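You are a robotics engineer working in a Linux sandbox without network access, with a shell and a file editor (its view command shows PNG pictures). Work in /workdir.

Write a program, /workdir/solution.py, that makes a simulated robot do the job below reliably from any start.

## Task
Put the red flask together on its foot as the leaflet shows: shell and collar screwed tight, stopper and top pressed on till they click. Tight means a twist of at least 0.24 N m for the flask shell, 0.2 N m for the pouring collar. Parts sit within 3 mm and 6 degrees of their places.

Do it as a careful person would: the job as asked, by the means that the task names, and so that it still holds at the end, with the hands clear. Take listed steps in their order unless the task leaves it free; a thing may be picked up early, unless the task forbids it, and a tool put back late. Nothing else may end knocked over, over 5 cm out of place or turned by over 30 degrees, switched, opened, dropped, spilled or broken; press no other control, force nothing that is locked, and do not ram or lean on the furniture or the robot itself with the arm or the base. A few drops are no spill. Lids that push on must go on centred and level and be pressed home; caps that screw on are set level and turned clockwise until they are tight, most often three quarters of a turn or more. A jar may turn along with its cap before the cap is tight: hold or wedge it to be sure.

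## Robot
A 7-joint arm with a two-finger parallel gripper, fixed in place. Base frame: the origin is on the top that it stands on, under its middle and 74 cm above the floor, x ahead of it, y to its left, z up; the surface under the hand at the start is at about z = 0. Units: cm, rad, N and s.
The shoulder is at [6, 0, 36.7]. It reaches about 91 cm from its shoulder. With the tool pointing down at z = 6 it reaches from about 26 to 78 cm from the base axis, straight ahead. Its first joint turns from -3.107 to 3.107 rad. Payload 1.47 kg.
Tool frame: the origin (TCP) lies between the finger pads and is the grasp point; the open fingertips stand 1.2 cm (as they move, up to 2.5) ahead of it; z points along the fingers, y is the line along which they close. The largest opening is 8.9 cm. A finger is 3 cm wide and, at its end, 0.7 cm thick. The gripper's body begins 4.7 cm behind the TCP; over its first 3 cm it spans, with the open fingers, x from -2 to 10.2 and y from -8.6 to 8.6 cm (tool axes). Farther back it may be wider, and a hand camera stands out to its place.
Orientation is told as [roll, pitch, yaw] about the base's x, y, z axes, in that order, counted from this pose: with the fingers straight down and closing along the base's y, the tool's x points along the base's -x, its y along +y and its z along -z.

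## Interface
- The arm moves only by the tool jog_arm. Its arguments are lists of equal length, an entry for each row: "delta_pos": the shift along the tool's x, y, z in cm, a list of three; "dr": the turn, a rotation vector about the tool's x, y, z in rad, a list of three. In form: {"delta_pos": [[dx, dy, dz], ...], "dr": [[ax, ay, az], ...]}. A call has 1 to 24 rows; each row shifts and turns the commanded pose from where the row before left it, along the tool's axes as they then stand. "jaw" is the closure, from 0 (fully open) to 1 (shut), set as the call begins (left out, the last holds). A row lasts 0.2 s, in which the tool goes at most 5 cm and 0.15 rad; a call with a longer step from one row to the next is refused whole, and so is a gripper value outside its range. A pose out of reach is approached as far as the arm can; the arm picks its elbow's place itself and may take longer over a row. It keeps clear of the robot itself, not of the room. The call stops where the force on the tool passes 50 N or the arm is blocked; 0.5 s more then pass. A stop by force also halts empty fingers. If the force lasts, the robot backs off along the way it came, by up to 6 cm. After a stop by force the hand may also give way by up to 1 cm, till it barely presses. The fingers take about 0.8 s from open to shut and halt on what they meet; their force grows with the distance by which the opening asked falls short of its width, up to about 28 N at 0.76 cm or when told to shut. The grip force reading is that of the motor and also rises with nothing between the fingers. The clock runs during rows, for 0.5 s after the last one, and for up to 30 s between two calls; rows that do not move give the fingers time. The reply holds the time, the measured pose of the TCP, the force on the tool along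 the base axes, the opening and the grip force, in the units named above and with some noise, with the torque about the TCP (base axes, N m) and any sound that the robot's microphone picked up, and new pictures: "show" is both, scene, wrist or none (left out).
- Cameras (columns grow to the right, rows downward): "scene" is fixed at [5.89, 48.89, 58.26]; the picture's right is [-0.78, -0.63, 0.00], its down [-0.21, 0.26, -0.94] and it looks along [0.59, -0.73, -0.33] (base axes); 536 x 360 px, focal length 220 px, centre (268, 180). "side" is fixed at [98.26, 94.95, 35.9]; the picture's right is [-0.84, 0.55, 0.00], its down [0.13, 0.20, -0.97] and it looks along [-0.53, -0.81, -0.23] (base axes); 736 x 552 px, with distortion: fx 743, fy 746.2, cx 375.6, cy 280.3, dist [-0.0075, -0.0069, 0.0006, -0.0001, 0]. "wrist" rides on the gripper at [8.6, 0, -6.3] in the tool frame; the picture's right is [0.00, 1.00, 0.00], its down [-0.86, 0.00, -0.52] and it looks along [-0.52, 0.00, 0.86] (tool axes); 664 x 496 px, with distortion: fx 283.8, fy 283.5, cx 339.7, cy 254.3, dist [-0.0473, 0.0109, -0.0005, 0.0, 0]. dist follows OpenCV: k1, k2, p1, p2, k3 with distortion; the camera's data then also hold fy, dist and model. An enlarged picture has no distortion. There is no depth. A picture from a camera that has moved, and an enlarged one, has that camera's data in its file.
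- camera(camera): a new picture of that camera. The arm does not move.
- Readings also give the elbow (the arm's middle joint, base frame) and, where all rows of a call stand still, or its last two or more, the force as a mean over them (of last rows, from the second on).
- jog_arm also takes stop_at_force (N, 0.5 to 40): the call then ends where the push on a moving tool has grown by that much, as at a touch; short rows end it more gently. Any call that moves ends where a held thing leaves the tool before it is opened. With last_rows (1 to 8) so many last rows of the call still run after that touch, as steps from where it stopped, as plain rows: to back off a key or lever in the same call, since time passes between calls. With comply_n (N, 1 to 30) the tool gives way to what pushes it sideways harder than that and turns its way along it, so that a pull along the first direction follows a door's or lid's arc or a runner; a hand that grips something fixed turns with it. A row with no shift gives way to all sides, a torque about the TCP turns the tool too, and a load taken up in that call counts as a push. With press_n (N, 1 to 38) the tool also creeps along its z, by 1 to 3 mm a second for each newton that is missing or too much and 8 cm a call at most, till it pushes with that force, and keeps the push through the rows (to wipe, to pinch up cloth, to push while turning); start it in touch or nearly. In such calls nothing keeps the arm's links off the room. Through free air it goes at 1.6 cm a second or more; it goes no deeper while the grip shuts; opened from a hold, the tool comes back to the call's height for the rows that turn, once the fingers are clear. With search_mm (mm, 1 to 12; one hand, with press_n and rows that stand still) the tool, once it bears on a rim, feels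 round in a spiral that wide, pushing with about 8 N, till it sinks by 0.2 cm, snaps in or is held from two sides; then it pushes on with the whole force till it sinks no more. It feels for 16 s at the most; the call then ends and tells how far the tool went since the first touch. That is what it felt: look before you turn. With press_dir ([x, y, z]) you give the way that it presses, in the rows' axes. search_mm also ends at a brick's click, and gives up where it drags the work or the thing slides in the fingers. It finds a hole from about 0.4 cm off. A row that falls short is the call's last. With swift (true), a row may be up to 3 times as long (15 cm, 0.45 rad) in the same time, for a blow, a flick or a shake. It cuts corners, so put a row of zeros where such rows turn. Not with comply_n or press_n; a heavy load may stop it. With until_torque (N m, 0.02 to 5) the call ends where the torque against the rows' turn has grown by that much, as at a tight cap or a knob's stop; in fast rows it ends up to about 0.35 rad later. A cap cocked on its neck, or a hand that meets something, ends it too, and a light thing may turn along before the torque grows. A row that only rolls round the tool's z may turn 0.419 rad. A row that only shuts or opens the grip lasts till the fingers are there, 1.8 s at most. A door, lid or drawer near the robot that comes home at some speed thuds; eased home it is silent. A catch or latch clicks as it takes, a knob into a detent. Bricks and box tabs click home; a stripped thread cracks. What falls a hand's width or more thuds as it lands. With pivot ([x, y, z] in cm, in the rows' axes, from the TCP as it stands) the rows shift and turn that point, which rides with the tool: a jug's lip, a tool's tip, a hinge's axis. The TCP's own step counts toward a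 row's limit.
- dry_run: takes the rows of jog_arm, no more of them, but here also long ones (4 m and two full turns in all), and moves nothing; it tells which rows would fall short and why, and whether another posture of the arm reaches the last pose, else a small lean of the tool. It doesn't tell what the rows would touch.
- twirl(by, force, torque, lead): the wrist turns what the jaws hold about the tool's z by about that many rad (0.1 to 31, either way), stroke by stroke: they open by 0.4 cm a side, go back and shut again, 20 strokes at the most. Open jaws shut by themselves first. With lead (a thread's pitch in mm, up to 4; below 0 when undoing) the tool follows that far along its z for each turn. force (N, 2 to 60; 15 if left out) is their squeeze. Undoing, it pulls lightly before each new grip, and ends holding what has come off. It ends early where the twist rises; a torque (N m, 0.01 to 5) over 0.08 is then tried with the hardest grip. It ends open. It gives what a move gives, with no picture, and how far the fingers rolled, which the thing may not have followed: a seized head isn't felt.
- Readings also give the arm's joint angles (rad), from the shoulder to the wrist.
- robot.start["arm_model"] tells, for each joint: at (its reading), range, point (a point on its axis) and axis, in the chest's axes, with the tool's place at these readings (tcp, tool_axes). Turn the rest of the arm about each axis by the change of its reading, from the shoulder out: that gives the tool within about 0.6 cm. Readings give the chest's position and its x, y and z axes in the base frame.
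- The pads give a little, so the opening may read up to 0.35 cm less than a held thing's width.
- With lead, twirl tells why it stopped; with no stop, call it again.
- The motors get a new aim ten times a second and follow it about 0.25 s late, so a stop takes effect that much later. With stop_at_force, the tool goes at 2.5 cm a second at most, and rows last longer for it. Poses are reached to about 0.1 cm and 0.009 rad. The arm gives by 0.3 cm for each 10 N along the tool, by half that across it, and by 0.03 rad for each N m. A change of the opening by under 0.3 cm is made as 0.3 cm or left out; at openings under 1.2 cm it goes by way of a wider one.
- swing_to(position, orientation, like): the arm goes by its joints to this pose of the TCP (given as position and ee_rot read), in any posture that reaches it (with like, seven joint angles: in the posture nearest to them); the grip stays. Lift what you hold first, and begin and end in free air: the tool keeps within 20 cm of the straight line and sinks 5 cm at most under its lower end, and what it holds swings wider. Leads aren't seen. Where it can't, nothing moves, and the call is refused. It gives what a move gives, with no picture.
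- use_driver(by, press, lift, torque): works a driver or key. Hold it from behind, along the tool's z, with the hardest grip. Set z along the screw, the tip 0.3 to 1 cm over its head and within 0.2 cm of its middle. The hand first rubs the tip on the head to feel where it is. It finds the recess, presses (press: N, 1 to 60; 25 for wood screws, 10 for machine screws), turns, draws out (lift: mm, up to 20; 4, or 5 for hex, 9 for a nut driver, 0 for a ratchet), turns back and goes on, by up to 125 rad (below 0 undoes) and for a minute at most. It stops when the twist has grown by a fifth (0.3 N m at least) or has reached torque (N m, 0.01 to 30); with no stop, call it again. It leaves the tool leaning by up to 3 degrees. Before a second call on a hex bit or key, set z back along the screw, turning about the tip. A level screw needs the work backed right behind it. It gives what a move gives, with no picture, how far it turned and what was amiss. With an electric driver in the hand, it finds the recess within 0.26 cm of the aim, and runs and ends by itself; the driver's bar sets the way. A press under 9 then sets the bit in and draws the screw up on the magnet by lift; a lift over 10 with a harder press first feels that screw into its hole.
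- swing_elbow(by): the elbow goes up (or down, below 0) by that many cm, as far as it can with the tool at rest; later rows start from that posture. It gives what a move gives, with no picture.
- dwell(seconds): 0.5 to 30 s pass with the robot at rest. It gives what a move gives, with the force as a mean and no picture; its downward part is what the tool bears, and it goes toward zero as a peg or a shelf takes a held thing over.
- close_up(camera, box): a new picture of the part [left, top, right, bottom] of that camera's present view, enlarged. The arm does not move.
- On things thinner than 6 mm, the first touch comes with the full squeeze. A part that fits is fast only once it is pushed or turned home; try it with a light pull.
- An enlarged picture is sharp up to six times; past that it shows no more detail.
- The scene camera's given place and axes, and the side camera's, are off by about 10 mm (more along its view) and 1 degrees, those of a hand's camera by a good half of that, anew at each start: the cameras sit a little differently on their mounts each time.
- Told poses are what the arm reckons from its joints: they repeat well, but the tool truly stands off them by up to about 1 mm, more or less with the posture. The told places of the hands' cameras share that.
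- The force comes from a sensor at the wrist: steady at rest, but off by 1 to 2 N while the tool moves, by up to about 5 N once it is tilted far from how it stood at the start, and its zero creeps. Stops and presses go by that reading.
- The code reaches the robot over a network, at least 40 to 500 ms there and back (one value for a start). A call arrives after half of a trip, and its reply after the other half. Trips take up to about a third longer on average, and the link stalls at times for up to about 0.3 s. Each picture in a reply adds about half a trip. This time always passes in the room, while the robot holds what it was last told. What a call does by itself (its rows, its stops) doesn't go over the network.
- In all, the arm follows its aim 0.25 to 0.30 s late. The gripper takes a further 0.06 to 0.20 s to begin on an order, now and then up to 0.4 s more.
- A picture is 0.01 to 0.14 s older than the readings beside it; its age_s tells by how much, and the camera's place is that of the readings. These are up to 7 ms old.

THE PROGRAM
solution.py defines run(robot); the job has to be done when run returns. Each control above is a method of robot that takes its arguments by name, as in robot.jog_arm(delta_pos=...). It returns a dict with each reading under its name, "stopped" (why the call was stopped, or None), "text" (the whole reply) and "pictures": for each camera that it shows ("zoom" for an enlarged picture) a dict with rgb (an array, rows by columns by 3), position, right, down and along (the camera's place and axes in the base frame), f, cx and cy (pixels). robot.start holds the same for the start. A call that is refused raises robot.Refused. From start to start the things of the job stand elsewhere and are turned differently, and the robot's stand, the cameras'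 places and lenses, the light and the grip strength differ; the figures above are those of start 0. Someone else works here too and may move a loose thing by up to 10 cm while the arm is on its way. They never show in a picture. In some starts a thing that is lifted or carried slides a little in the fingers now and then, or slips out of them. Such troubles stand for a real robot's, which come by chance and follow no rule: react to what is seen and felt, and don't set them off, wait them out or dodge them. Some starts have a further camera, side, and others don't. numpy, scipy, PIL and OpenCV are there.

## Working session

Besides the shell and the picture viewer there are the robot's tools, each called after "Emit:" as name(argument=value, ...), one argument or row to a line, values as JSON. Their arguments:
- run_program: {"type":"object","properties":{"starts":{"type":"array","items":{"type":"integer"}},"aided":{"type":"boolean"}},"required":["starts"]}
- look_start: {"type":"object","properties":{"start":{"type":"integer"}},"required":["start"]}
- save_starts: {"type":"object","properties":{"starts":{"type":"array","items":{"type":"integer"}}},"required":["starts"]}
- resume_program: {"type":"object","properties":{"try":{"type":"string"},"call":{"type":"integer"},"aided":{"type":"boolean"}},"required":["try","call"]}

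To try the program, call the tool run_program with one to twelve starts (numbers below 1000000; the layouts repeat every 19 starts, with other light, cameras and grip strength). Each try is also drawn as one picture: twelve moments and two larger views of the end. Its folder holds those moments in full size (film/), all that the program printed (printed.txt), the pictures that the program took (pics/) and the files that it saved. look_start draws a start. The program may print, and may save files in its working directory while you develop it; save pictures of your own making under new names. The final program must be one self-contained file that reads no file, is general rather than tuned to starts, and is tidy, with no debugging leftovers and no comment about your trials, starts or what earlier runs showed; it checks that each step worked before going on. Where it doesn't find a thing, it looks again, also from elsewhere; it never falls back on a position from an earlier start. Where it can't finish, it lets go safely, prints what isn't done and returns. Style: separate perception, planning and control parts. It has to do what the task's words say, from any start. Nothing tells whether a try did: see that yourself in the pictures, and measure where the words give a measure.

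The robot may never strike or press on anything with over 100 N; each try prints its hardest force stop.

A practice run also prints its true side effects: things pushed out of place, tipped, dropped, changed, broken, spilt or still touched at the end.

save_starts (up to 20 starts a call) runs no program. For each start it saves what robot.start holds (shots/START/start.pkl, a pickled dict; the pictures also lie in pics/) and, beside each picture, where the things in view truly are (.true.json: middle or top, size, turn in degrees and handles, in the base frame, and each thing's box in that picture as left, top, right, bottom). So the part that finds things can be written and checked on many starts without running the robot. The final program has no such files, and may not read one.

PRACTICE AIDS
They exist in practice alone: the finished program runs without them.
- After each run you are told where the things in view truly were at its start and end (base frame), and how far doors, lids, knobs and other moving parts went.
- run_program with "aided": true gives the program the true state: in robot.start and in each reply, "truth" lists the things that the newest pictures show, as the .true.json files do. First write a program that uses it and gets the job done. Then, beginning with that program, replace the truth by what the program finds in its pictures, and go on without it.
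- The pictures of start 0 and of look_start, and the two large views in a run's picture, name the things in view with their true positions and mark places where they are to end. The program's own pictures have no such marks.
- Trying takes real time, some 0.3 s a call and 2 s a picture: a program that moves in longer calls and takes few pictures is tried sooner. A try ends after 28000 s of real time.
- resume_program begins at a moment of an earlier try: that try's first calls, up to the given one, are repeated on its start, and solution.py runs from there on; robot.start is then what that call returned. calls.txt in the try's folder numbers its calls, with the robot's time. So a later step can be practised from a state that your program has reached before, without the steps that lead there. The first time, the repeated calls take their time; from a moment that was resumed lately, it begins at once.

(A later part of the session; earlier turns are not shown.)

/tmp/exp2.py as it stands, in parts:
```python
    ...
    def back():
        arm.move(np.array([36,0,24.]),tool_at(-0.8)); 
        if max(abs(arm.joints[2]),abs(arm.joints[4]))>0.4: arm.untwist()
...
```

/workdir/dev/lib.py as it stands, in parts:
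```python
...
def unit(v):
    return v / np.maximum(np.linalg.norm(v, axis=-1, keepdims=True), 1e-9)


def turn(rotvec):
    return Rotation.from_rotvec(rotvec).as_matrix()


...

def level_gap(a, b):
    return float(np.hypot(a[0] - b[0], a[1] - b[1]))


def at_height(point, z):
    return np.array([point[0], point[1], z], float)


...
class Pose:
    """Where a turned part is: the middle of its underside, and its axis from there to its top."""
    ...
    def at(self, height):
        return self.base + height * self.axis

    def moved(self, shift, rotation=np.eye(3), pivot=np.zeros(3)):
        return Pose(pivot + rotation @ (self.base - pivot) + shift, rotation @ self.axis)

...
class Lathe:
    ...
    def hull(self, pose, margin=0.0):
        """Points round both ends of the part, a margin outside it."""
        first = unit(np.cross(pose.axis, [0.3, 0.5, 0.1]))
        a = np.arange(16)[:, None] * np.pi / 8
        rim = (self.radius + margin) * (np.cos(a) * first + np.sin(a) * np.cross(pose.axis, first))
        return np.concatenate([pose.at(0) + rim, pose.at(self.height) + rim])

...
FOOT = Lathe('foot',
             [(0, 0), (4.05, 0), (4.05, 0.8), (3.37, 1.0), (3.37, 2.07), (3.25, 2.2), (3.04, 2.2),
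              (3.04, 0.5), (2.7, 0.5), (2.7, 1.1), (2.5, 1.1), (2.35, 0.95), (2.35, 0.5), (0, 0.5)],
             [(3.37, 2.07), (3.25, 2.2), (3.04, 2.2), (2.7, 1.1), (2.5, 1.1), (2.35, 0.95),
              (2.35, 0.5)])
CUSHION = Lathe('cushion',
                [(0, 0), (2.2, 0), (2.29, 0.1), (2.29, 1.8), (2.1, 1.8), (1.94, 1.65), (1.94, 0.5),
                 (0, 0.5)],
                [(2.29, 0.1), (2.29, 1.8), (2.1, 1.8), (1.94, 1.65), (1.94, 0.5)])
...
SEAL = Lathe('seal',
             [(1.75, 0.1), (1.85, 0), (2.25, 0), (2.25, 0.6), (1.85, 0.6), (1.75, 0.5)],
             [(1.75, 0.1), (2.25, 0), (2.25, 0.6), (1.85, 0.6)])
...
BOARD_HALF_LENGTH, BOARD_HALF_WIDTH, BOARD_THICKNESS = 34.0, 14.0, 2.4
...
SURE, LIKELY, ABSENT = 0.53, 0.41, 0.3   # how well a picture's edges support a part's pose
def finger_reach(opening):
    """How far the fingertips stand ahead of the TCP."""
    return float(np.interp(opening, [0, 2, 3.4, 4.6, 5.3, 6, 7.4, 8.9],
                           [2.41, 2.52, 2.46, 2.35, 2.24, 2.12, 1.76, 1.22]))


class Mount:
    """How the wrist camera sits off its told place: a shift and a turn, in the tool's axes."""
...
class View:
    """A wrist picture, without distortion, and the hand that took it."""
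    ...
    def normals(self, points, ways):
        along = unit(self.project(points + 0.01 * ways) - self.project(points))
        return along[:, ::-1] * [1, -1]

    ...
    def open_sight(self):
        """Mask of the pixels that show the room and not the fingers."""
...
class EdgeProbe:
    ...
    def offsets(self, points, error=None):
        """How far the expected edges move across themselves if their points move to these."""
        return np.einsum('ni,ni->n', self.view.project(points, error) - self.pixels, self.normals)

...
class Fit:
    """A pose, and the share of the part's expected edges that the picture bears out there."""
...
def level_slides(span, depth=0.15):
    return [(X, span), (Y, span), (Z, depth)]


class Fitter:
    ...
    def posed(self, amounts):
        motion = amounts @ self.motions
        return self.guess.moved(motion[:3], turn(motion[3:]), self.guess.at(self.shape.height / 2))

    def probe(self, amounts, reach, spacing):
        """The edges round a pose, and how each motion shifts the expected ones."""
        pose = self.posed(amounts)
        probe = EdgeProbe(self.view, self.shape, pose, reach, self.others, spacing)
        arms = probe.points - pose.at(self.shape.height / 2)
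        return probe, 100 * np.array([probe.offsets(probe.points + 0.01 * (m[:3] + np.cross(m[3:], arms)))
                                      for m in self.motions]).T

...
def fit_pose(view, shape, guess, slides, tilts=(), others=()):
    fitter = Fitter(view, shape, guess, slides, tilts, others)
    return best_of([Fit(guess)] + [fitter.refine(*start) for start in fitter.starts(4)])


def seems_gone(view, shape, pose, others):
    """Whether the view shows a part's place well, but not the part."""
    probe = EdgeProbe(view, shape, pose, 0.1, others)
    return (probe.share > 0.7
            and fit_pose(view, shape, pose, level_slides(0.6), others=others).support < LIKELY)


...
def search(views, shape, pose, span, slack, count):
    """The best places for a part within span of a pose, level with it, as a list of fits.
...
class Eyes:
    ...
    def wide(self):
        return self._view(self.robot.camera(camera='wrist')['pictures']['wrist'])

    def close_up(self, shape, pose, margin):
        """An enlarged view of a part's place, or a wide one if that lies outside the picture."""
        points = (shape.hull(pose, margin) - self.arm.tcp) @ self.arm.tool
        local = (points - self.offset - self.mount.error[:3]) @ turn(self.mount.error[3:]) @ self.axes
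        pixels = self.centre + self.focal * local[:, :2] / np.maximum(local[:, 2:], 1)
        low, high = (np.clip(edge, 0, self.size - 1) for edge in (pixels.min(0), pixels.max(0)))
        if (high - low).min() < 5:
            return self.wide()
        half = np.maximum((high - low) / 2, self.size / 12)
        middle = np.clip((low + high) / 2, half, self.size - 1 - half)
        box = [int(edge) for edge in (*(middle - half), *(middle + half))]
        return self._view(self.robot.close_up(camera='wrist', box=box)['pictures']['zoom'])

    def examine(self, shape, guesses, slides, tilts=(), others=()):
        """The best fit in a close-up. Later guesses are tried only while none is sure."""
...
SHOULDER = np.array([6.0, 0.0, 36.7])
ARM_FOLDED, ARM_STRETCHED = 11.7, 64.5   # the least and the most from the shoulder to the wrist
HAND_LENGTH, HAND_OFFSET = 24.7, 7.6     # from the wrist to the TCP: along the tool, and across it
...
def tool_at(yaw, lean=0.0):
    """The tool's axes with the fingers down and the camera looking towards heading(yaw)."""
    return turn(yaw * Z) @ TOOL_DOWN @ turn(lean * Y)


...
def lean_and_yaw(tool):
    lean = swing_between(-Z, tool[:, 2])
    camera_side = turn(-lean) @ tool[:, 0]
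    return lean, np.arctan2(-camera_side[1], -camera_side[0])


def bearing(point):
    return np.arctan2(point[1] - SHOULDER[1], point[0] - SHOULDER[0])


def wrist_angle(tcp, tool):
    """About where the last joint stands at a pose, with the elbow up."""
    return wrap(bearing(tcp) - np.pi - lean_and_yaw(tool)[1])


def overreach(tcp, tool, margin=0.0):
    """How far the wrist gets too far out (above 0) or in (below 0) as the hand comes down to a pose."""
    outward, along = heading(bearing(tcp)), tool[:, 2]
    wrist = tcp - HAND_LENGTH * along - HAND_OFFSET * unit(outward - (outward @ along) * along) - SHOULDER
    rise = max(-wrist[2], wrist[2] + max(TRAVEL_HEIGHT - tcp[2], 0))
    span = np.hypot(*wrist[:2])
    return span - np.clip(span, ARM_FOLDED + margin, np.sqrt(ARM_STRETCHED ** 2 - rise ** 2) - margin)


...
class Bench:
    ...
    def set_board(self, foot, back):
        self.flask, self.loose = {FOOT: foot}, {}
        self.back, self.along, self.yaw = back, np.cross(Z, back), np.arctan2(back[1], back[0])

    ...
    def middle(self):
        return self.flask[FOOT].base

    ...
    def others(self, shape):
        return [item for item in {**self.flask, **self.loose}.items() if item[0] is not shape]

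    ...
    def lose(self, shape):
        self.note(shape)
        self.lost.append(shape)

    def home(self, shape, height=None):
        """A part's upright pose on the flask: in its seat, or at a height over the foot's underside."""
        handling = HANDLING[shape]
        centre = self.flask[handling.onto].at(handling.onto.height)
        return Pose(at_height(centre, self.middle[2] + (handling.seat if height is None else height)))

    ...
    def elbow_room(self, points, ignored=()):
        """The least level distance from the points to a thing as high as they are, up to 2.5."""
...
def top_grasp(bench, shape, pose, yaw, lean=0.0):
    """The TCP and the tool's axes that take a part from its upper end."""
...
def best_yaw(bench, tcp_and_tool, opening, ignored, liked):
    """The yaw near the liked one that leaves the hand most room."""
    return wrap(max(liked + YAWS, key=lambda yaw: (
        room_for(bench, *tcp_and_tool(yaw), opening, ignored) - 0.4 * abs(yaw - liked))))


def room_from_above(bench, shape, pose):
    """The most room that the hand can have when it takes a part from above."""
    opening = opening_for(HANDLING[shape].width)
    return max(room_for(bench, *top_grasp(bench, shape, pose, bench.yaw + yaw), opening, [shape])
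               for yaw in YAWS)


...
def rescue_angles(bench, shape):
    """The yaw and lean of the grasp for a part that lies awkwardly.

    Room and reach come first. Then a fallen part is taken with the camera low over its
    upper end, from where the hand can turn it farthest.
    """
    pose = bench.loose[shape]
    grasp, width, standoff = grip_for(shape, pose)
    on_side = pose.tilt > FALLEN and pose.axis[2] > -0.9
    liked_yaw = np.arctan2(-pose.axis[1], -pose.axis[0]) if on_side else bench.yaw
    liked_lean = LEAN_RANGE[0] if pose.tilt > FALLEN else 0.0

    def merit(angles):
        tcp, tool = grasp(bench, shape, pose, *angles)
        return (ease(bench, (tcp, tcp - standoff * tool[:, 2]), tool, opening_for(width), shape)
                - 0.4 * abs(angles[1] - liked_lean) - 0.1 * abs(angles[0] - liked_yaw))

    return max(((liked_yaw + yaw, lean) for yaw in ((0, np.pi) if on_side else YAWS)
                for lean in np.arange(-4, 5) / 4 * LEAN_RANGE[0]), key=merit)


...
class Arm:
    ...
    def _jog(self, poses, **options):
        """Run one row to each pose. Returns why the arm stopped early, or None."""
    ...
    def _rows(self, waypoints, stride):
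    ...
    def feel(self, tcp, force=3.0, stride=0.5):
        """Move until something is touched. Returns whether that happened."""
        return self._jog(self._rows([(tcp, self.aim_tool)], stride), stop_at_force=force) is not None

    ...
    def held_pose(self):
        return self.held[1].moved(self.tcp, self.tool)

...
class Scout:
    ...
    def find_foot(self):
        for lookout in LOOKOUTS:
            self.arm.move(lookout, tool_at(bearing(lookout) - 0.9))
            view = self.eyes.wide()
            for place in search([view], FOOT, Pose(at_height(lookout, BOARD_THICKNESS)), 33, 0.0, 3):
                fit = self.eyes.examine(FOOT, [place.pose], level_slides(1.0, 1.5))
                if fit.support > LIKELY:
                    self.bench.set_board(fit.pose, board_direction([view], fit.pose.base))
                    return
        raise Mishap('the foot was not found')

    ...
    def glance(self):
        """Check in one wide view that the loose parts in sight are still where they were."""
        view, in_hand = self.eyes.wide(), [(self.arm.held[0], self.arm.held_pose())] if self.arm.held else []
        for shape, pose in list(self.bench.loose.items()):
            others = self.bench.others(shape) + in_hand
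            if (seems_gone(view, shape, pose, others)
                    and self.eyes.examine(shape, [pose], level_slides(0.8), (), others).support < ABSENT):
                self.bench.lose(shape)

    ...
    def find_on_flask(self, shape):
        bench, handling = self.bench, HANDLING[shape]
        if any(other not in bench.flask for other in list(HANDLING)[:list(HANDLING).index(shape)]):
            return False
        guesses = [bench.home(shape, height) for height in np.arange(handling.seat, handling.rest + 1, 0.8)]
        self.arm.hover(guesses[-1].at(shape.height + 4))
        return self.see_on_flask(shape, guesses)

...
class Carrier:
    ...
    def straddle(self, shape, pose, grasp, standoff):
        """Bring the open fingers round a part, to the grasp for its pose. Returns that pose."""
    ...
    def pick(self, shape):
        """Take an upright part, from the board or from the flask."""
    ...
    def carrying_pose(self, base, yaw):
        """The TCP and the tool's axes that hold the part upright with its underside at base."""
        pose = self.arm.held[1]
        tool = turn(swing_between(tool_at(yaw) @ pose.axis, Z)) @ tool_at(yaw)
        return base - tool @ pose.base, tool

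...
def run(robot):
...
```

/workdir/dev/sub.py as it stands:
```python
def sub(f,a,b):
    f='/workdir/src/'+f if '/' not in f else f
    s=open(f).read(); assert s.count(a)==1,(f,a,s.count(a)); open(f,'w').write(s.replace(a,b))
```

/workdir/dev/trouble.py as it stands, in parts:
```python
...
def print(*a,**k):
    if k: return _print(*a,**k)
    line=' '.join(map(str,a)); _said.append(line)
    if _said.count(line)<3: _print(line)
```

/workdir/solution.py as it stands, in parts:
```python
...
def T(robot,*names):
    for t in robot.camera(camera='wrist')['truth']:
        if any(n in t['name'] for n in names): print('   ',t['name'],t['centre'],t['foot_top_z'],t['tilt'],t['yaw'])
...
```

```bash
cd /workdir && grep -n '.\{101,\}' src/*.py | sed 's/^src\///'
```

```text
b_shapes.py:64:                yield Pose(np.array([-up * self.height / 2, 0, a @ [up, -across]]), np.array([up, 0, across]))
b_shapes2.py:45:    """How a part is held and where it goes. Heights on the flask count from the foot's underside."""
c_perception.py:87:        along = np.linspace(-length / 2, length / 2, 9)[:, None] * (normals[:, ::-1] * [1, -1])[:, None, None]
c_perception.py:115:        rays = np.stack([*((np.stack([u, v], -1) - self.centre) / self.focal).T, np.ones(u.T.shape)]).T
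c_perception.py:117:        mask = cv2.resize(mask.astype(np.float32), tuple(self.size), interpolation=cv2.INTER_NEAREST)
c_perception.py:181:    """Marks the edges that run across most others. A straight line in the room doesn't match them."""
c_perception.py:207:        self.levers = np.array([1] * len(slides) + [max(shape.height / 2, shape.radius)] * len(tilts))
c_perception.py:218:        return probe, 100 * np.array([probe.offsets(probe.points + 0.01 * (m[:3] + np.cross(m[3:], arms)))
c_perception.py:248:                step = np.linalg.solve(stiffness + weighted @ slopes, weighted @ offset - stiffness @ amounts)
c_perception.py:252:        return Fit(self.posed(amounts), float(support * min(1.0, 3 * probe.share)), len(probe.points))
c_perception.py:381:        local = (points - self.offset - self.mount.error[:3]) @ turn(self.mount.error[3:]) @ self.axes
d_planning.py:46:    """How far the wrist gets too far out (above 0) or in (below 0) as the hand comes down to a pose."""
d_planning.py:48:    wrist = tcp - HAND_LENGTH * along - HAND_OFFSET * unit(outward - (outward @ along) * along) - SHOULDER
d_planning.py:51:    return span - np.clip(span, ARM_FOLDED + margin, np.sqrt(ARM_STRETCHED ** 2 - rise ** 2) - margin)
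d_planning.py:113:        """A part's upright pose on the flask: in its seat, or at a height over the foot's underside."""
d_planning.py:116:        return Pose(at_height(centre, self.middle[2] + (handling.seat if height is None else height)))
d_planning.py:181:        return spots[np.argsort(0.5 * np.maximum(np.abs(reach - 47) - 8, 0) - np.minimum(room, 10))[:20]]
d_planning.py:184:        """The ways in which a loose part may lie, on its side or on end, on the board or the table."""
d_planning.py:212:        return rest.moved(at_height(middle, ground), turn(np.arctan2(pose.axis[1], pose.axis[0]) * Z))
d_planning.py:270:    """The grasp for a part that lies so, the width that the fingers meet, and the approach's length."""
d_planning.py:277:    """The hand's level distance from the nearest thing at a pose; -inf if the arm can't get there."""
d_planning.py:297:    """Whether a loose part has fallen over, or is too near, too far or too hemmed in for a plain pick."""
d_planning.py:331:    """The TCP, the tool's axes and the stroke by which a fingertip's corner draws the seal clear."""
d_planning.py:339:            room = min(room_from_above(bench, SEAL, goal), bench.elbow_room(SEAL.hull(goal), [SEAL]))
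d_planning.py:348:    """The lean at which a held part, at pose in the tool, would rest as nearly upright as it can."""
d_planning.py:365:                options.append((bench.elbow_room(tcp + points) - 0.04 * rank - 0.4 * abs(aside), tcp, tool))
e_control.py:7:LOOKOUTS = [np.array(place, float) for place in ((46, 5, 36), (40, 28, 36), (40, -22, 36), (60, 0, 34))]
e_control.py:73:            count = int(max(np.linalg.norm(goal - tcp) / stride, np.linalg.norm(spin) / 0.14) + 0.99)
e_control.py:159:        return self._jog(self._rows([(tcp, self.aim_tool)], stride), stop_at_force=force) is not None
f_job.py:41:            for place in search([view], FOOT, Pose(at_height(lookout, BOARD_THICKNESS)), 33, 0.0, 3):
f_job.py:88:        """The distinct places at which the views suggest a loose part in one of the poses, best first."""
f_job.py:106:            tilts = [(way, min(span, 1) / max(shape.height, 5)) for way in (across, np.cross(pose.axis, across))]
f_job.py:115:            poses = [fit.pose] + [Pose(fit.pose.at(shape.height), -fit.pose.axis)] * (shape is not SEAL)
f_job.py:138:            if fit.support < (SURE if shape in bench.fell else LIKELY) and self.find_on_flask(shape):
f_job.py:154:        view, in_hand = self.eyes.wide(), [(self.arm.held[0], self.arm.held_pose())] if self.arm.held else []
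f_job.py:158:                    and self.eyes.examine(shape, [pose], level_slides(0.8), (), others).support < ABSENT):
f_job.py:168:        fit = self.eyes.examine(shape, guesses + cocked, level_slides(0.4, 0.6), [(X, tilt), (Y, tilt)],
f_job.py:178:        guesses = [bench.home(shape, height) for height in np.arange(handling.seat, handling.rest + 1, 0.8)]
f_job.py:252:        """Close on the soft ring so lightly and evenly that it stays free on its peg, or the neck."""
f_job.py:291:        pose = self.straddle(shape, pose, lambda seen: grasp(self.bench, shape, seen, yaw, lean), standoff)
f_job.py:298:        yaw = best_yaw(bench, lambda a: top_grasp(bench, shape, pose, a), opening, [shape], bench.yaw)
f_job.py:299:        if shape is SEAL and shape in bench.flask:   # squeezed across its slope, it would clamp the neck
f_job.py:314:        """Slide the seal over the ground by a fingertip in its hole: leaning fingers can't lift it."""
f_job.py:364:            drop = arm.held_pose().base[2] - (floor + handling.seat) + (0.2 if shape is CUSHION else 0.5)
f_job.py:378:        yaw = best_yaw(bench, lambda a: self.carrying_pose(rest, a), arm.opening + 1.2, bench.flask, bench.yaw)
f_job.py:423:        """Press straight down with the fingertips, till a click or a force. Returns whether it clicked."""
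f_job.py:429:        if not arm.feel(at_height(arm.aim_tcp, top[2] + finger_reach(opening) - 1.0), force=2, stride=0.3):
f_job.py:451:            arm.feel(at_height(middle + 0.3 * (middle - floor), arm.aim_tcp[2] - 0.1), force=6, stride=0.1)
```

```bash
cd /workdir && rm -rf /tmp/src_before_wrap && cp -r src /tmp/src_before_wrap && python3 - <<'E'
import sys; sys.path.insert(0,'dev')
from sub import sub
S=[
('b_shapes.py','''                yield Pose(np.array([-up * self.height / 2, 0, a @ [up, -across]]), np.array([up, 0, across]))''',
'''                yield Pose(np.array([-up * self.height / 2, 0, a @ [up, -across]]),
                           np.array([up, 0, across]))'''),
('b_shapes2.py','How a part is held and where it goes. Heights on the flask count from the foot\'s underside.',
 'How a part is held and where it goes. Heights on the flask start at the foot\'s underside.'),
('c_perception.py','''        along = np.linspace(-length / 2, length / 2, 9)[:, None] * (normals[:, ::-1] * [1, -1])[:, None, None]''',
'''        tangents = normals[:, ::-1] * [1, -1]
        along = np.linspace(-length / 2, length / 2, 9)[:, None] * tangents[:, None, None]'''),
('c_perception.py','''        rays = np.stack([*((np.stack([u, v], -1) - self.centre) / self.focal).T, np.ones(u.T.shape)]).T''',
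'''        rays = np.dstack([(np.dstack([u, v]) - self.centre) / self.focal, np.ones(u.shape)])'''),
('c_perception.py','''        mask = cv2.resize(mask.astype(np.float32), tuple(self.size), interpolation=cv2.INTER_NEAREST)''',
'''        mask = cv2.resize(np.float32(mask), tuple(self.size), interpolation=cv2.INTER_NEAREST)'''),
('c_perception.py',"Marks the edges that run across most others. A straight line in the room doesn't match them.",
 "Marks the edges that run across most others; a straight line in the room fits none."),
('c_perception.py','''        self.levers = np.array([1] * len(slides) + [max(shape.height / 2, shape.radius)] * len(tilts))''',
'''        self.levers = np.array([1] * len(slides)
                               + [max(shape.height / 2, shape.radius)] * len(tilts))'''),
('c_perception.py','''        return probe, 100 * np.array([probe.offsets(probe.points + 0.01 * (m[:3] + np.cross(m[3:], arms)))
                                      for m in self.motions]).T''',
'''        nudged = [probe.points + 0.01 * (m[:3] + np.cross(m[3:], arms)) for m in self.motions]
        return probe, 100 * np.array([probe.offsets(points) for points in nudged]).T'''),
('c_perception.py','''                step = np.linalg.solve(stiffness + weighted @ slopes, weighted @ offset - stiffness @ amounts)''',
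'''                step = np.linalg.solve(stiffness + weighted @ slopes,
                                       weighted @ offset - stiffness @ amounts)'''),
('c_perception.py','''        return Fit(self.posed(amounts), float(support * min(1.0, 3 * probe.share)), len(probe.points))''',
'''        support *= min(1.0, 3 * probe.share)
        return Fit(self.posed(amounts), float(support), len(probe.points))'''),
('c_perception.py','''        points = (shape.hull(pose, margin) - self.arm.tcp) @ self.arm.tool
        local = (points - self.offset - self.mount.error[:3]) @ turn(self.mount.error[3:]) @ self.axes''',
'''        points, error = (shape.hull(pose, margin) - self.arm.tcp) @ self.arm.tool, self.mount.error
        local = (points - self.offset - error[:3]) @ turn(error[3:]) @ self.axes'''),
('d_planning.py',"How far the wrist gets too far out (above 0) or in (below 0) as the hand comes down to a pose.",
 "How far the wrist gets too far out (above 0) or in (below 0) on the way down to a pose."),
('d_planning.py','''    wrist = tcp - HAND_LENGTH * along - HAND_OFFSET * unit(outward - (outward @ along) * along) - SHOULDER''',
'''    across = unit(outward - (outward @ along) * along)
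    wrist = tcp - HAND_LENGTH * along - HAND_OFFSET * across - SHOULDER'''),
('d_planning.py','''    span = np.hypot(*wrist[:2])
    return span - np.clip(span, ARM_FOLDED + margin, np.sqrt(ARM_STRETCHED ** 2 - rise ** 2) - margin)''',
'''    span, longest = np.hypot(*wrist[:2]), np.sqrt(ARM_STRETCHED ** 2 - rise ** 2)
    return span - np.clip(span, ARM_FOLDED + margin, longest - margin)'''),
('d_planning.py',"A part's upright pose on the flask: in its seat, or at a height over the foot's underside.",
 "A part's upright pose on the flask: in its seat, or at a height over the board."),
('d_planning.py','''        return Pose(at_height(centre, self.middle[2] + (handling.seat if height is None else height)))''',
'''        height = handling.seat if height is None else height
        return Pose(at_height(centre, self.middle[2] + height))'''),
('d_planning.py','''        return spots[np.argsort(0.5 * np.maximum(np.abs(reach - 47) - 8, 0) - np.minimum(room, 10))[:20]]''',
'''        cost = 0.5 * np.maximum(np.abs(reach - 47) - 8, 0) - np.minimum(room, 10)
        return spots[np.argsort(cost)[:20]]'''),
('d_planning.py',"The ways in which a loose part may lie, on its side or on end, on the board or the table.",
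 "How a loose part may lie, on its side or on end, on the board or the table."),
('d_planning.py','''        return rest.moved(at_height(middle, ground), turn(np.arctan2(pose.axis[1], pose.axis[0]) * Z))''',
'''        return rest.moved(at_height(middle, ground), turn(azimuth(pose.axis) * Z))'''),
('d_planning.py',"The grasp for a part that lies so, the width that the fingers meet, and the approach's length.",
 "The grasp for a part that lies so, the width it meets, and the length of its approach."),
('d_planning.py',"The hand's level distance from the nearest thing at a pose; -inf if the arm can't get there.",
 "The hand's level distance from the nearest thing at a pose; -inf past the wrist's limit."),
('d_planning.py',"Whether a loose part has fallen over, or is too near, too far or too hemmed in for a plain pick.",
 "Whether a loose part has fallen over, or is too near, far or hemmed in for a plain pick."),
('d_planning.py',"The TCP, the tool's axes and the stroke by which a fingertip's corner draws the seal clear.",
 "The TCP, the tool's axes and the stroke by which a fingertip draws the seal clear."),
('d_planning.py','''            room = min(room_from_above(bench, SEAL, goal), bench.elbow_room(SEAL.hull(goal), [SEAL]))''',
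'''            room = min(room_from_above(bench, SEAL, goal),
                       bench.elbow_room(SEAL.hull(goal), [SEAL]))'''),
('d_planning.py',"The lean at which a held part, at pose in the tool, would rest as nearly upright as it can.",
 "The lean at which a held part, at pose in the tool, rests as nearly upright as it can."),
('d_planning.py','''                options.append((bench.elbow_room(tcp + points) - 0.04 * rank - 0.4 * abs(aside), tcp, tool))''',
'''                merit = bench.elbow_room(tcp + points) - 0.04 * rank - 0.4 * abs(aside)
                options.append((merit, tcp, tool))'''),
('e_control.py','''LOOKOUTS = [np.array(place, float) for place in ((46, 5, 36), (40, 28, 36), (40, -22, 36), (60, 0, 34))]''',
'''LOOKOUTS = np.array([(46, 5, 36), (40, 28, 36), (40, -22, 36), (60, 0, 34)], float)'''),
('e_control.py','''            count = int(max(np.linalg.norm(goal - tcp) / stride, np.linalg.norm(spin) / 0.14) + 0.99)''',
'''            distance, angle = np.linalg.norm(goal - tcp), np.linalg.norm(spin)
            count = int(max(distance / stride, angle / 0.14) + 0.99)'''),
('e_control.py','''        return self._jog(self._rows([(tcp, self.aim_tool)], stride), stop_at_force=force) is not None''',
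'''        rows = self._rows([(tcp, self.aim_tool)], stride)
        return self._jog(rows, stop_at_force=force) is not None'''),
('f_job.py','''            view = self.eyes.wide()
            for place in search([view], FOOT, Pose(at_height(lookout, BOARD_THICKNESS)), 33, 0.0, 3):''',
'''            view, below = self.eyes.wide(), Pose(at_height(lookout, BOARD_THICKNESS))
            for place in search([view], FOOT, below, 33, 0.0, 3):'''),
('f_job.py',"The distinct places at which the views suggest a loose part in one of the poses, best first.",
 "The distinct places where the views suggest a part in one of the poses, best first."),
('f_job.py','''            tilts = [(way, min(span, 1) / max(shape.height, 5)) for way in (across, np.cross(pose.axis, across))]''',
'''            tilts = [(way, min(span, 1) / max(shape.height, 5))
                     for way in (across, np.cross(pose.axis, across))]'''),
('f_job.py','''            poses = [fit.pose] + [Pose(fit.pose.at(shape.height), -fit.pose.axis)] * (shape is not SEAL)''',
'''            flipped = Pose(fit.pose.at(shape.height), -fit.pose.axis)
            poses = [fit.pose] if shape is SEAL else [fit.pose, flipped]'''),
('f_job.py','''            if fit.support < (SURE if shape in bench.fell else LIKELY) and self.find_on_flask(shape):''',
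'''            doubtful = fit.support < (SURE if shape in bench.fell else LIKELY)
            if doubtful and self.find_on_flask(shape):'''),
('f_job.py','''        view, in_hand = self.eyes.wide(), [(self.arm.held[0], self.arm.held_pose())] if self.arm.held else []''',
'''        view = self.eyes.wide()
        in_hand = [(self.arm.held[0], self.arm.held_pose())] if self.arm.held else []'''),
('f_job.py','''            if (seems_gone(view, shape, pose, others)
                    and self.eyes.examine(shape, [pose], level_slides(0.8), (), others).support < ABSENT):
                self.bench.lose(shape)''',
'''            if seems_gone(view, shape, pose, others):
                if self.eyes.examine(shape, [pose], level_slides(0.8), (), others).support < ABSENT:
                    self.bench.lose(shape)'''),
('f_job.py','''        fit = self.eyes.examine(shape, guesses + cocked, level_slides(0.4, 0.6), [(X, tilt), (Y, tilt)],
                                self.bench.others(shape))''',
'''        fit = self.eyes.examine(shape, guesses + cocked, level_slides(0.4, 0.6),
                                [(X, tilt), (Y, tilt)], self.bench.others(shape))'''),
('f_job.py','''        guesses = [bench.home(shape, height) for height in np.arange(handling.seat, handling.rest + 1, 0.8)]''',
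'''        guesses = [bench.home(shape, height)
                   for height in np.arange(handling.seat, handling.rest + 1, 0.8)]'''),
('f_job.py',"Close on the soft ring so lightly and evenly that it stays free on its peg, or the neck.",
 "Close on the soft ring so lightly and evenly that it stays free on the peg or neck."),
('f_job.py','''        pose = self.straddle(shape, pose, lambda seen: grasp(self.bench, shape, seen, yaw, lean), standoff)''',
'''        pose = self.straddle(shape, pose, lambda seen: grasp(self.bench, shape, seen, yaw, lean),
                             standoff)'''),
('f_job.py','''        yaw = best_yaw(bench, lambda a: top_grasp(bench, shape, pose, a), opening, [shape], bench.yaw)
        if shape is SEAL and shape in bench.flask:   # squeezed across its slope, it would clamp the neck
            yaw = min(np.arctan2(pose.axis[1], pose.axis[0]) + np.array([-0.5, 0.5]) * np.pi,
                      key=lambda a: abs(wrist_angle(pose.base, tool_at(a))))
''',
'''        if shape is SEAL and shape in bench.flask:   # squeezed across its slope, it clamps the neck
            yaw = min(azimuth(pose.axis) + np.array([-0.5, 0.5]) * np.pi,
                      key=lambda a: abs(wrist_angle(pose.base, tool_at(a))))
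        else:
            yaw = best_yaw(bench, lambda a: top_grasp(bench, shape, pose, a), opening, [shape],
                           bench.yaw)
'''),
('f_job.py',"Slide the seal over the ground by a fingertip in its hole: leaning fingers can't lift it.",
 "Slide the seal along by a fingertip in its hole: leaning fingers can't lift it."),
('f_job.py','''            drop = arm.held_pose().base[2] - (floor + handling.seat) + (0.2 if shape is CUSHION else 0.5)''',
'''            overshoot = 0.2 if shape is CUSHION else 0.5
            drop = arm.held_pose().base[2] - (floor + handling.seat) + overshoot'''),
('f_job.py','''        yaw = best_yaw(bench, lambda a: self.carrying_pose(rest, a), arm.opening + 1.2, bench.flask, bench.yaw)''',
'''        yaw = best_yaw(bench, lambda a: self.carrying_pose(rest, a), arm.opening + 1.2, bench.flask,
                       bench.yaw)'''),
('f_job.py',"Press straight down with the fingertips, till a click or a force. Returns whether it clicked.",
 "Press down with the fingertips, till a click or a force. Returns whether it clicked."),
('f_job.py','''        if not arm.feel(at_height(arm.aim_tcp, top[2] + finger_reach(opening) - 1.0), force=2, stride=0.3):''',
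'''        lowest = at_height(arm.aim_tcp, top[2] + finger_reach(opening) - 1.0)
        if not arm.feel(lowest, force=2, stride=0.3):'''),
('f_job.py','''            arm.feel(at_height(middle + 0.3 * (middle - floor), arm.aim_tcp[2] - 0.1), force=6, stride=0.1)''',
'''            beyond = middle + 0.3 * (middle - floor)
            arm.feel(at_height(beyond, arm.aim_tcp[2] - 0.1), force=6, stride=0.1)'''),
('a_head.py','''def level_gap(a, b):''','''def azimuth(direction):
    return np.arctan2(direction[1], direction[0])


def level_gap(a, b):'''),
('d_planning.py','return lean, np.arctan2(-camera_side[1], -camera_side[0])','return lean, azimuth(-camera_side)'),
('d_planning.py','return np.arctan2(point[1] - SHOULDER[1], point[0] - SHOULDER[0])','return azimuth(point - SHOULDER)'),
('d_planning.py','np.cross(Z, back), np.arctan2(back[1], back[0])','np.cross(Z, back), azimuth(back)'),
('d_planning.py','np.arctan2(-pose.axis[1], -pose.axis[0]) if on_side','azimuth(-pose.axis) if on_side'),
]
for f,a,b in S: sub(f,a,b)
E
grep -n '.\{101,\}' src/*.py; dev/build.sh dev; python3 - <<'E'
import sys,numpy as np,importlib.util,pickle,glob,subprocess
subprocess.run('cat /tmp/src_before_wrap/*.py > /tmp/old.py',shell=True)
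def load(p,n):
    s=importlib.util.spec_from_file_location(n,p); m=importlib.util.module_from_spec(s); sys.modules[n]=m; s.loader.exec_module(m); return m
A,B=load('/tmp/old.py','old'),load('/workdir/dev/lib.py','new')
st=pickle.load(open(sorted(glob.glob('/workdir/shots/*/start.pkl'))[0],'rb'))
for M in A,B:
    v=M.View(st['pictures']['wrist'],np.array(st['position']),M.TOOL_DOWN,8.88,M.Mount())
    f=M.search([v],M.FOOT,M.Pose(np.array([46,5,2.4])),33,0,1)[0]
    g=M.fit_pose(v,M.FOOT,f.pose,M.level_slides(1,1.5))
    print(v.open_sight.sum(),f.pose.base,f.support,g.pose.base,g.support,M.overreach(np.array([20,3,5.]),M.tool_at(.3,.4),1),M.overreach(np.array([80,3,5.]),M.tool_at(.3,.4),1))
E
python3 -m pyflakes dev/lib.py 2>&1 | head
```

```text
271840.0 [35.3  1.3  2.4] 0.37075574700529884 [35.84824515  0.96495653  3.10319135] 0.2661301223787644 0.0 13.972908029814747
271840.0 [35.3  1.3  2.4] 0.37075574700529884 [35.84824515  0.96495653  3.10319135] 0.2661301223787644 0.0 13.972908029814747
python3.13: No module named pyflakes
```

Emit:
run_program(
  starts=[212,213,214,215,216,217,218,219,220,221,222,223],
  aided=true,
)

```text
start 212: the program ran to its end; ended at 549 s after 317 calls; force stops 0; side effects: none; picture: runs/052_start212/film.png
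truly, at the start (base frame, cm): rubber cushion middle [61.0, 25.2, 3.3], turned -135.0 degrees; glass liner middle [51.5, -1.3, 9.3], turned -135.0 degrees; neck seal middle [67.7, 31.2, 3.7], turned -135.0 degrees; flask shell middle [43.7, -9.1, 9.8], turned -135.0 degrees; pouring collar middle [42.6, 7.6, 3.7], turned -135.0 degrees; flask stopper middle [36.3, 1.2, 4.2], turned -135.0 degrees; flask top middle [70.9, 21.0, 4.8], turned -135.0 degrees; flask foot middle [56.1, 11.8, 3.5], turned -135.0 degrees
truly, at the end (base frame, cm): rubber cushion middle [56.1, 11.7, 3.8], turned -138.0 degrees; glass liner middle [56.1, 11.7, 10.2], turned -70.0 degrees; neck seal middle [56.0, 11.7, 15.9], turned -137.0 degrees; flask shell middle [56.1, 11.8, 10.8], turned -139.0 degrees; pouring collar middle [56.1, 11.8, 17.9], turned -134.0 degrees; flask stopper middle [56.1, 11.8, 19.1], turned -129.0 degrees; flask top middle [56.1, 11.8, 19.5], turned -135.0 degrees; flask foot middle [56.1, 11.8, 3.5], turned -136.0 degrees; flask board middle [56.1, 11.8, 1.8], turned -135.0 degrees; flask leaflet middle [90.9, 10.7, 13.3], turned -135.0 degrees
The flask is assembled.

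start 213: the program ran to its end; ended at 650 s after 335 calls; force stops 0; side effects: none; picture: runs/052_start213/film.png
truly, at the start (base frame, cm): rubber cushion middle [57.5, 21.7, 3.3], turned -135.0 degrees; glass liner middle [47.9, -4.8, 9.3], turned -135.0 degrees; neck seal middle [64.2, 27.7, 3.7], turned -135.0 degrees; flask shell middle [40.2, -12.6, 9.8], turned -135.0 degrees; pouring collar middle [39.1, 4.0, 3.7], turned -135.0 degrees; flask stopper middle [32.7, -2.3, 4.2], turned -135.0 degrees; flask top middle [67.4, 17.5, 4.8], turned -135.0 degrees
truly, at the end (base frame, cm): rubber cushion middle [52.6, 8.3, 3.8], turned -136.0 degrees; glass liner middle [52.6, 8.2, 10.2], turned -69.0 degrees; neck seal middle [52.7, 8.2, 15.9], turned -136.0 degrees; flask shell middle [52.6, 8.3, 10.8], turned -137.0 degrees; pouring collar middle [52.6, 8.3, 17.9], turned -137.0 degrees; flask stopper middle [52.6, 8.3, 19.1], turned -135.0 degrees; flask top middle [52.6, 8.3, 19.5], turned -132.0 degrees; flask foot middle [52.6, 8.3, 3.5], turned -137.0 degrees; flask board middle [52.5, 8.3, 1.8], turned -135.0 degrees; flask leaflet middle [91.5, 10.0, 13.3], turned -137.0 degrees
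The seal: it is not seen in the fingers; looking again.
The collar: it is no longer where it was; looking again.
The flask is assembled.

start 214: the program ran to its end; ended at 522 s after 309 calls; force stops 0; side effects: none; picture: runs/052_start214/film.png
truly, at the start (base frame, cm): rubber cushion middle [54.0, 25.2, 3.3], turned -135.0 degrees; glass liner middle [44.4, -1.3, 9.3], turned -135.0 degrees; neck seal middle [60.7, 31.2, 3.7], turned -135.0 degrees; flask shell middle [36.6, -9.1, 9.8], turned -135.0 degrees; pouring collar middle [35.6, 7.6, 3.7], turned -135.0 degrees; flask stopper middle [29.2, 1.2, 4.2], turned -135.0 degrees; flask top middle [63.9, 21.0, 4.8], turned -135.0 degrees; flask foot middle [49.0, 11.8, 3.5], turned -135.0 degrees; flask board middle [49.0, 11.8, 1.8], turned -135.0 degrees; flask leaflet middle [84.9, 11.0, 13.3], turned -133.0 degrees
truly, at the end (base frame, cm): rubber cushion middle [49.0, 11.8, 3.8], turned -135.0 degrees; glass liner middle [49.0, 11.7, 10.2], turned -71.0 degrees; neck seal middle [49.0, 11.7, 15.9], turned -138.0 degrees; flask shell middle [49.0, 11.8, 10.8], turned -135.0 degrees; pouring collar middle [49.0, 11.8, 17.9], turned -178.0 degrees; flask stopper middle [49.0, 11.8, 19.1], turned -134.0 degrees; flask top middle [49.0, 11.8, 19.5], turned -135.0 degrees; flask foot middle [49.0, 11.8, 3.5], turned -136.0 degrees; flask board middle [49.0, 11.8, 1.8], turned -135.0 degrees; flask leaflet middle [84.9, 11.0, 13.3], turned -133.0 degrees
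The flask is assembled.

start 215: the program ran to its end; ended at 564 s after 295 calls; force stops 0; side effects: none; picture: runs/052_start215/film.png
truly, at the start (base frame, cm): rubber cushion middle [50.4, 21.7, 3.3], turned -135.0 degrees; glass liner middle [40.9, -4.8, 9.3], turned -135.0 degrees; neck seal middle [57.1, 27.7, 3.7], turned -135.0 degrees; flask shell middle [33.1, -12.6, 9.8], turned -135.0 degrees; pouring collar middle [32.0, 4.0, 3.7], turned -135.0 degrees; flask stopper middle [25.7, -2.3, 4.2], turned -135.0 degrees; flask top middle [60.3, 17.5, 4.8], turned -135.0 degrees; flask foot middle [45.5, 8.3, 3.5], turned -135.0 degrees; flask board middle [45.5, 8.3, 1.8], turned -135.0 degrees
truly, at the end (base frame, cm): rubber cushion middle [45.5, 8.3, 3.8], turned -137.0 degrees; glass liner middle [45.5, 8.2, 10.2], turned -72.0 degrees; neck seal middle [45.6, 8.2, 15.9], turned -140.0 degrees; flask shell middle [45.5, 8.3, 10.8], turned -137.0 degrees; pouring collar middle [45.5, 8.3, 17.9], turned -135.0 degrees; flask stopper middle [45.5, 8.3, 19.1], turned -135.0 degrees; flask top middle [45.5, 8.3, 19.5], turned -135.0 degrees; flask foot middle [45.5, 8.3, 3.5], turned -137.0 degrees; flask board middle [45.5, 8.3, 1.8], turned -135.0 degrees; flask leaflet middle [83.4, 9.6, 13.3], turned -133.0 degrees
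The flask is assembled.

start 216: the program ran to its end; ended at 652 s after 313 calls; force stops 0; side effects: none; picture: runs/052_start216/film.png
truly, at the start (base frame, cm): rubber cushion middle [61.0, 25.2, 3.3], turned -135.0 degrees; glass liner middle [51.5, -1.3, 9.3], turned -135.0 degrees; neck seal middle [67.7, 31.3, 3.7], turned -135.0 degrees; flask shell middle [43.7, -9.1, 9.8], turned -135.0 degrees; pouring collar middle [42.6, 7.6, 3.7], turned -135.0 degrees; flask stopper middle [36.3, 1.2, 4.2], turned -135.0 degrees; flask top middle [70.9, 21.0, 4.8], turned -135.0 degrees; flask foot middle [56.1, 11.8, 3.5], turned -135.0 degrees; flask board middle [56.1, 11.8, 1.8], turned -135.0 degrees
truly, at the end (base frame, cm): rubber cushion middle [56.1, 11.8, 3.8], turned -137.0 degrees; glass liner middle [56.0, 11.8, 10.3], turned -72.0 degrees; neck seal middle [56.0, 11.8, 15.9], turned -139.0 degrees; flask shell middle [56.1, 11.8, 10.8], turned -137.0 degrees; pouring collar middle [56.1, 11.8, 17.9], turned -136.0 degrees; flask stopper middle [56.1, 11.8, 19.1], turned -135.0 degrees; flask top middle [56.1, 11.8, 19.5], turned -135.0 degrees; flask foot middle [56.1, 11.8, 3.5], turned -137.0 degrees; flask board middle [56.1, 11.8, 1.8], turned -135.0 degrees; flask leaflet middle [93.5, 11.2, 13.3], turned -134.0 degrees
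The flask is assembled.

start 217: the program ran to its end; ended at 603 s after 314 calls; force stops 0; side effects: none; picture: runs/052_start217/film.png
truly, at the start (base frame, cm): rubber cushion middle [54.0, 32.3, 3.3], turned -135.0 degrees; glass liner middle [44.4, 5.8, 9.3], turned -135.0 degrees; neck seal middle [60.7, 38.3, 3.7], turned -135.0 degrees; flask shell middle [36.6, -2.0, 9.8], turned -135.0 degrees; pouring collar middle [35.6, 14.6, 3.7], turned -135.0 degrees; flask stopper middle [29.2, 8.3, 4.2], turned -135.0 degrees; flask top middle [63.9, 28.1, 4.8], turned -135.0 degrees
truly, at the end (base frame, cm): rubber cushion middle [49.1, 18.8, 3.8], turned -136.0 degrees; glass liner middle [49.0, 18.9, 10.2], turned -68.0 degrees; neck seal middle [49.0, 18.8, 15.9], turned -136.0 degrees; flask shell middle [49.0, 18.9, 10.8], turned -136.0 degrees; pouring collar middle [49.0, 18.9, 17.9], turned -176.0 degrees; flask stopper middle [49.0, 18.9, 19.1], turned -131.0 degrees; flask top middle [49.0, 18.9, 19.5], turned -135.0 degrees; flask foot middle [49.0, 18.9, 3.5], turned -136.0 degrees; flask board middle [49.0, 18.9, 1.8], turned -135.0 degrees; flask leaflet middle [80.0, 12.4, 13.3], turned -136.0 degrees
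The flask is assembled.

start 218: the program ran to its end; ended at 557 s after 328 calls; force stops 0; side effects: none; picture: runs/052_start218/film.png
truly, at the start (base frame, cm): rubber cushion middle [54.0, 18.2, 3.3], turned -135.0 degrees; glass liner middle [44.4, -8.4, 9.3], turned -135.0 degrees; neck seal middle [60.7, 24.2, 3.7], turned -135.0 degrees; flask shell middle [36.6, -16.1, 9.8], turned -135.0 degrees; pouring collar middle [35.6, 0.5, 3.7], turned -135.0 degrees; flask stopper middle [29.2, -5.9, 4.2], turned -135.0 degrees; flask top middle [63.9, 13.9, 4.8], turned -135.0 degrees; flask foot middle [49.0, 4.7, 3.5], turned -135.0 degrees; flask board middle [49.0, 4.7, 1.8], turned -135.0 degrees
truly, at the end (base frame, cm): rubber cushion middle [49.0, 4.8, 3.8], turned -138.0 degrees; glass liner middle [49.0, 4.8, 10.2], turned -74.0 degrees; neck seal middle [49.1, 4.8, 15.9], turned -142.0 degrees; flask shell middle [49.0, 4.7, 10.8], turned -136.0 degrees; pouring collar middle [49.0, 4.7, 17.9], turned -134.0 degrees; flask stopper middle [49.0, 4.7, 19.1], turned -120.0 degrees; flask top middle [49.0, 4.7, 19.5], turned -135.0 degrees; flask foot middle [49.0, 4.7, 3.5], turned -137.0 degrees; flask board middle [49.0, 4.7, 1.8], turned -135.0 degrees; flask leaflet middle [87.7, 5.1, 13.3], turned -134.0 degrees
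The stopper: it slipped; looking again.
The flask is assembled.

start 219: the program ran to its end; ended at 578 s after 303 calls; force stops 0; side effects: none; picture: runs/052_start219/film.png
truly, at the start (base frame, cm): rubber cushion middle [57.5, 28.8, 3.3], turned -135.0 degrees; glass liner middle [47.9, 2.3, 9.3], turned -135.0 degrees; neck seal middle [64.2, 34.8, 3.7], turned -135.0 degrees; flask shell middle [40.2, -5.5, 9.8], turned -135.0 degrees; pouring collar middle [39.1, 11.1, 3.7], turned -135.0 degrees; flask stopper middle [32.7, 4.7, 4.2], turned -135.0 degrees; flask top middle [67.4, 24.5, 4.8], turned -135.0 degrees; flask foot middle [52.5, 15.3, 3.5], turned -135.0 degrees; flask board middle [52.5, 15.3, 1.8], turned -135.0 degrees
truly, at the end (base frame, cm): rubber cushion middle [52.6, 15.3, 3.8], turned -137.0 degrees; glass liner middle [52.5, 15.3, 10.2], turned -69.0 degrees; neck seal middle [52.6, 15.4, 15.9], turned -137.0 degrees; flask shell middle [52.6, 15.3, 10.8], turned -137.0 degrees; pouring collar middle [52.6, 15.3, 17.9], turned 173.0 degrees; flask stopper middle [52.6, 15.3, 19.1], turned -134.0 degrees; flask top middle [52.6, 15.3, 19.5], turned -135.0 degrees; flask foot middle [52.6, 15.3, 3.5], turned -137.0 degrees; flask board middle [52.5, 15.3, 1.8], turned -135.0 degrees; flask leaflet middle [90.0, 14.6, 13.3], turned -135.0 degrees
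The flask is assembled.

start 220: the program ran to its end; ended at 543 s after 295 calls; force stops 0; side effects: none; picture: runs/052_start220/film.png
truly, at the start (base frame, cm): rubber cushion middle [54.0, 25.2, 3.3], turned -135.0 degrees; glass liner middle [44.4, -1.3, 9.3], turned -135.0 degrees; neck seal middle [60.7, 31.2, 3.7], turned -135.0 degrees; flask shell middle [36.6, -9.1, 9.8], turned -135.0 degrees; pouring collar middle [35.6, 7.6, 3.7], turned -135.0 degrees; flask stopper middle [29.2, 1.2, 4.2], turned -135.0 degrees; flask top middle [63.9, 21.0, 4.8], turned -135.0 degrees
truly, at the end (base frame, cm): rubber cushion middle [49.0, 11.9, 3.8], turned -136.0 degrees; glass liner middle [49.0, 11.8, 10.2], turned -68.0 degrees; neck seal middle [49.0, 11.8, 15.9], turned -137.0 degrees; flask shell middle [49.0, 11.8, 10.8], turned -132.0 degrees; pouring collar middle [49.0, 11.8, 17.9], turned 178.0 degrees; flask stopper middle [49.0, 11.8, 19.1], turned -135.0 degrees; flask top middle [49.0, 11.8, 19.5], turned -135.0 degrees; flask foot middle [49.0, 11.8, 3.5], turned -137.0 degrees; flask board middle [49.0, 11.8, 1.8], turned -135.0 degrees; flask leaflet middle [78.7, 4.2, 13.3], turned -133.0 degrees
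The flask is assembled.

start 221: the program ran to its end; ended at 592 s after 299 calls; force stops 0; side effects: none; picture: runs/052_start221/film.png
truly, at the start (base frame, cm): rubber cushion middle [50.4, 21.7, 3.3], turned -135.0 degrees; glass liner middle [40.9, -4.8, 9.3], turned -135.0 degrees; neck seal middle [57.1, 27.7, 3.7], turned -135.0 degrees; flask shell middle [33.1, -12.6, 9.8], turned -135.0 degrees; pouring collar middle [32.0, 4.0, 3.7], turned -135.0 degrees; flask stopper middle [25.7, -2.3, 4.2], turned -135.0 degrees; flask top middle [60.3, 17.5, 4.8], turned -135.0 degrees; flask foot middle [45.5, 8.3, 3.5], turned -135.0 degrees; flask board middle [45.5, 8.3, 1.8], turned -135.0 degrees
truly, at the end (base frame, cm): rubber cushion middle [45.5, 8.3, 3.8], turned -137.0 degrees; glass liner middle [45.5, 8.2, 10.2], turned -72.0 degrees; neck seal middle [45.6, 8.1, 15.9], turned -140.0 degrees; flask shell middle [45.5, 8.3, 10.8], turned -136.0 degrees; pouring collar middle [45.5, 8.3, 17.9], turned -130.0 degrees; flask stopper middle [45.5, 8.3, 19.1], turned -134.0 degrees; flask top middle [45.5, 8.3, 19.5], turned -135.0 degrees; flask foot middle [45.5, 8.3, 3.5], turned -136.0 degrees; flask board middle [45.5, 8.3, 1.8], turned -135.0 degrees; flask leaflet middle [84.6, 10.6, 13.3], turned -134.0 degrees
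The flask is assembled.

start 222: the program ran to its end; ended at 531 s after 302 calls; force stops 0; side effects: none; picture: runs/052_start222/film.png
truly, at the start (base frame, cm): rubber cushion middle [54.0, 18.2, 3.3], turned -135.0 degrees; glass liner middle [44.4, -8.4, 9.3], turned -135.0 degrees; neck seal middle [60.7, 24.2, 3.7], turned -135.0 degrees; flask shell middle [36.6, -16.1, 9.8], turned -135.0 degrees; pouring collar middle [35.6, 0.5, 3.7], turned -135.0 degrees; flask stopper middle [29.2, -5.9, 4.2], turned -135.0 degrees; flask top middle [63.9, 13.9, 4.8], turned -135.0 degrees
truly, at the end (base frame, cm): rubber cushion middle [49.0, 4.7, 3.8], turned -136.0 degrees; glass liner middle [48.9, 4.7, 10.2], turned -71.0 degrees; neck seal middle [48.9, 4.7, 15.9], turned -138.0 degrees; flask shell middle [49.0, 4.7, 10.8], turned -137.0 degrees; pouring collar middle [49.0, 4.7, 17.9], turned -133.0 degrees; flask stopper middle [49.0, 4.7, 19.1], turned -135.0 degrees; flask top middle [49.0, 4.7, 19.5], turned -135.0 degrees; flask foot middle [49.0, 4.7, 3.5], turned -137.0 degrees; flask board middle [49.0, 4.7, 1.8], turned -135.0 degrees; flask leaflet middle [87.3, 6.8, 13.3], turned -135.0 degrees
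The flask is assembled.

start 223: the program ran to its end; ended at 561 s after 302 calls; force stops 0; side effects: none; picture: runs/052_start223/film.png
truly, at the start (base frame, cm): rubber cushion middle [54.0, 25.2, 3.3], turned -135.0 degrees; glass liner middle [44.4, -1.3, 9.3], turned -135.0 degrees; neck seal middle [60.7, 31.2, 3.7], turned -135.0 degrees; flask shell middle [36.6, -9.1, 9.8], turned -135.0 degrees; pouring collar middle [35.6, 7.6, 3.7], turned -135.0 degrees; flask stopper middle [29.2, 1.2, 4.2], turned -135.0 degrees; flask top middle [63.9, 21.0, 4.8], turned -135.0 degrees; flask foot middle [49.0, 11.8, 3.5], turned -135.0 degrees; flask board middle [49.0, 11.8, 1.8], turned -135.0 degrees
truly, at the end (base frame, cm): rubber cushion middle [49.0, 11.8, 3.8], turned -137.0 degrees; glass liner middle [49.1, 11.8, 10.2], turned -71.0 degrees; neck seal middle [49.1, 11.8, 15.9], turned -138.0 degrees; flask shell middle [49.0, 11.8, 10.8], turned -136.0 degrees; pouring collar middle [49.0, 11.8, 17.9], turned -179.0 degrees; flask stopper middle [49.0, 11.8, 19.1], turned -135.0 degrees; flask top middle [49.0, 11.8, 19.5], turned -135.0 degrees; flask foot middle [49.0, 11.8, 3.5], turned -137.0 degrees; flask board middle [49.0, 11.8, 1.8], turned -135.0 degrees; flask leaflet middle [86.8, 11.4, 13.3], turned -135.0 degrees
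The flask is assembled.
```

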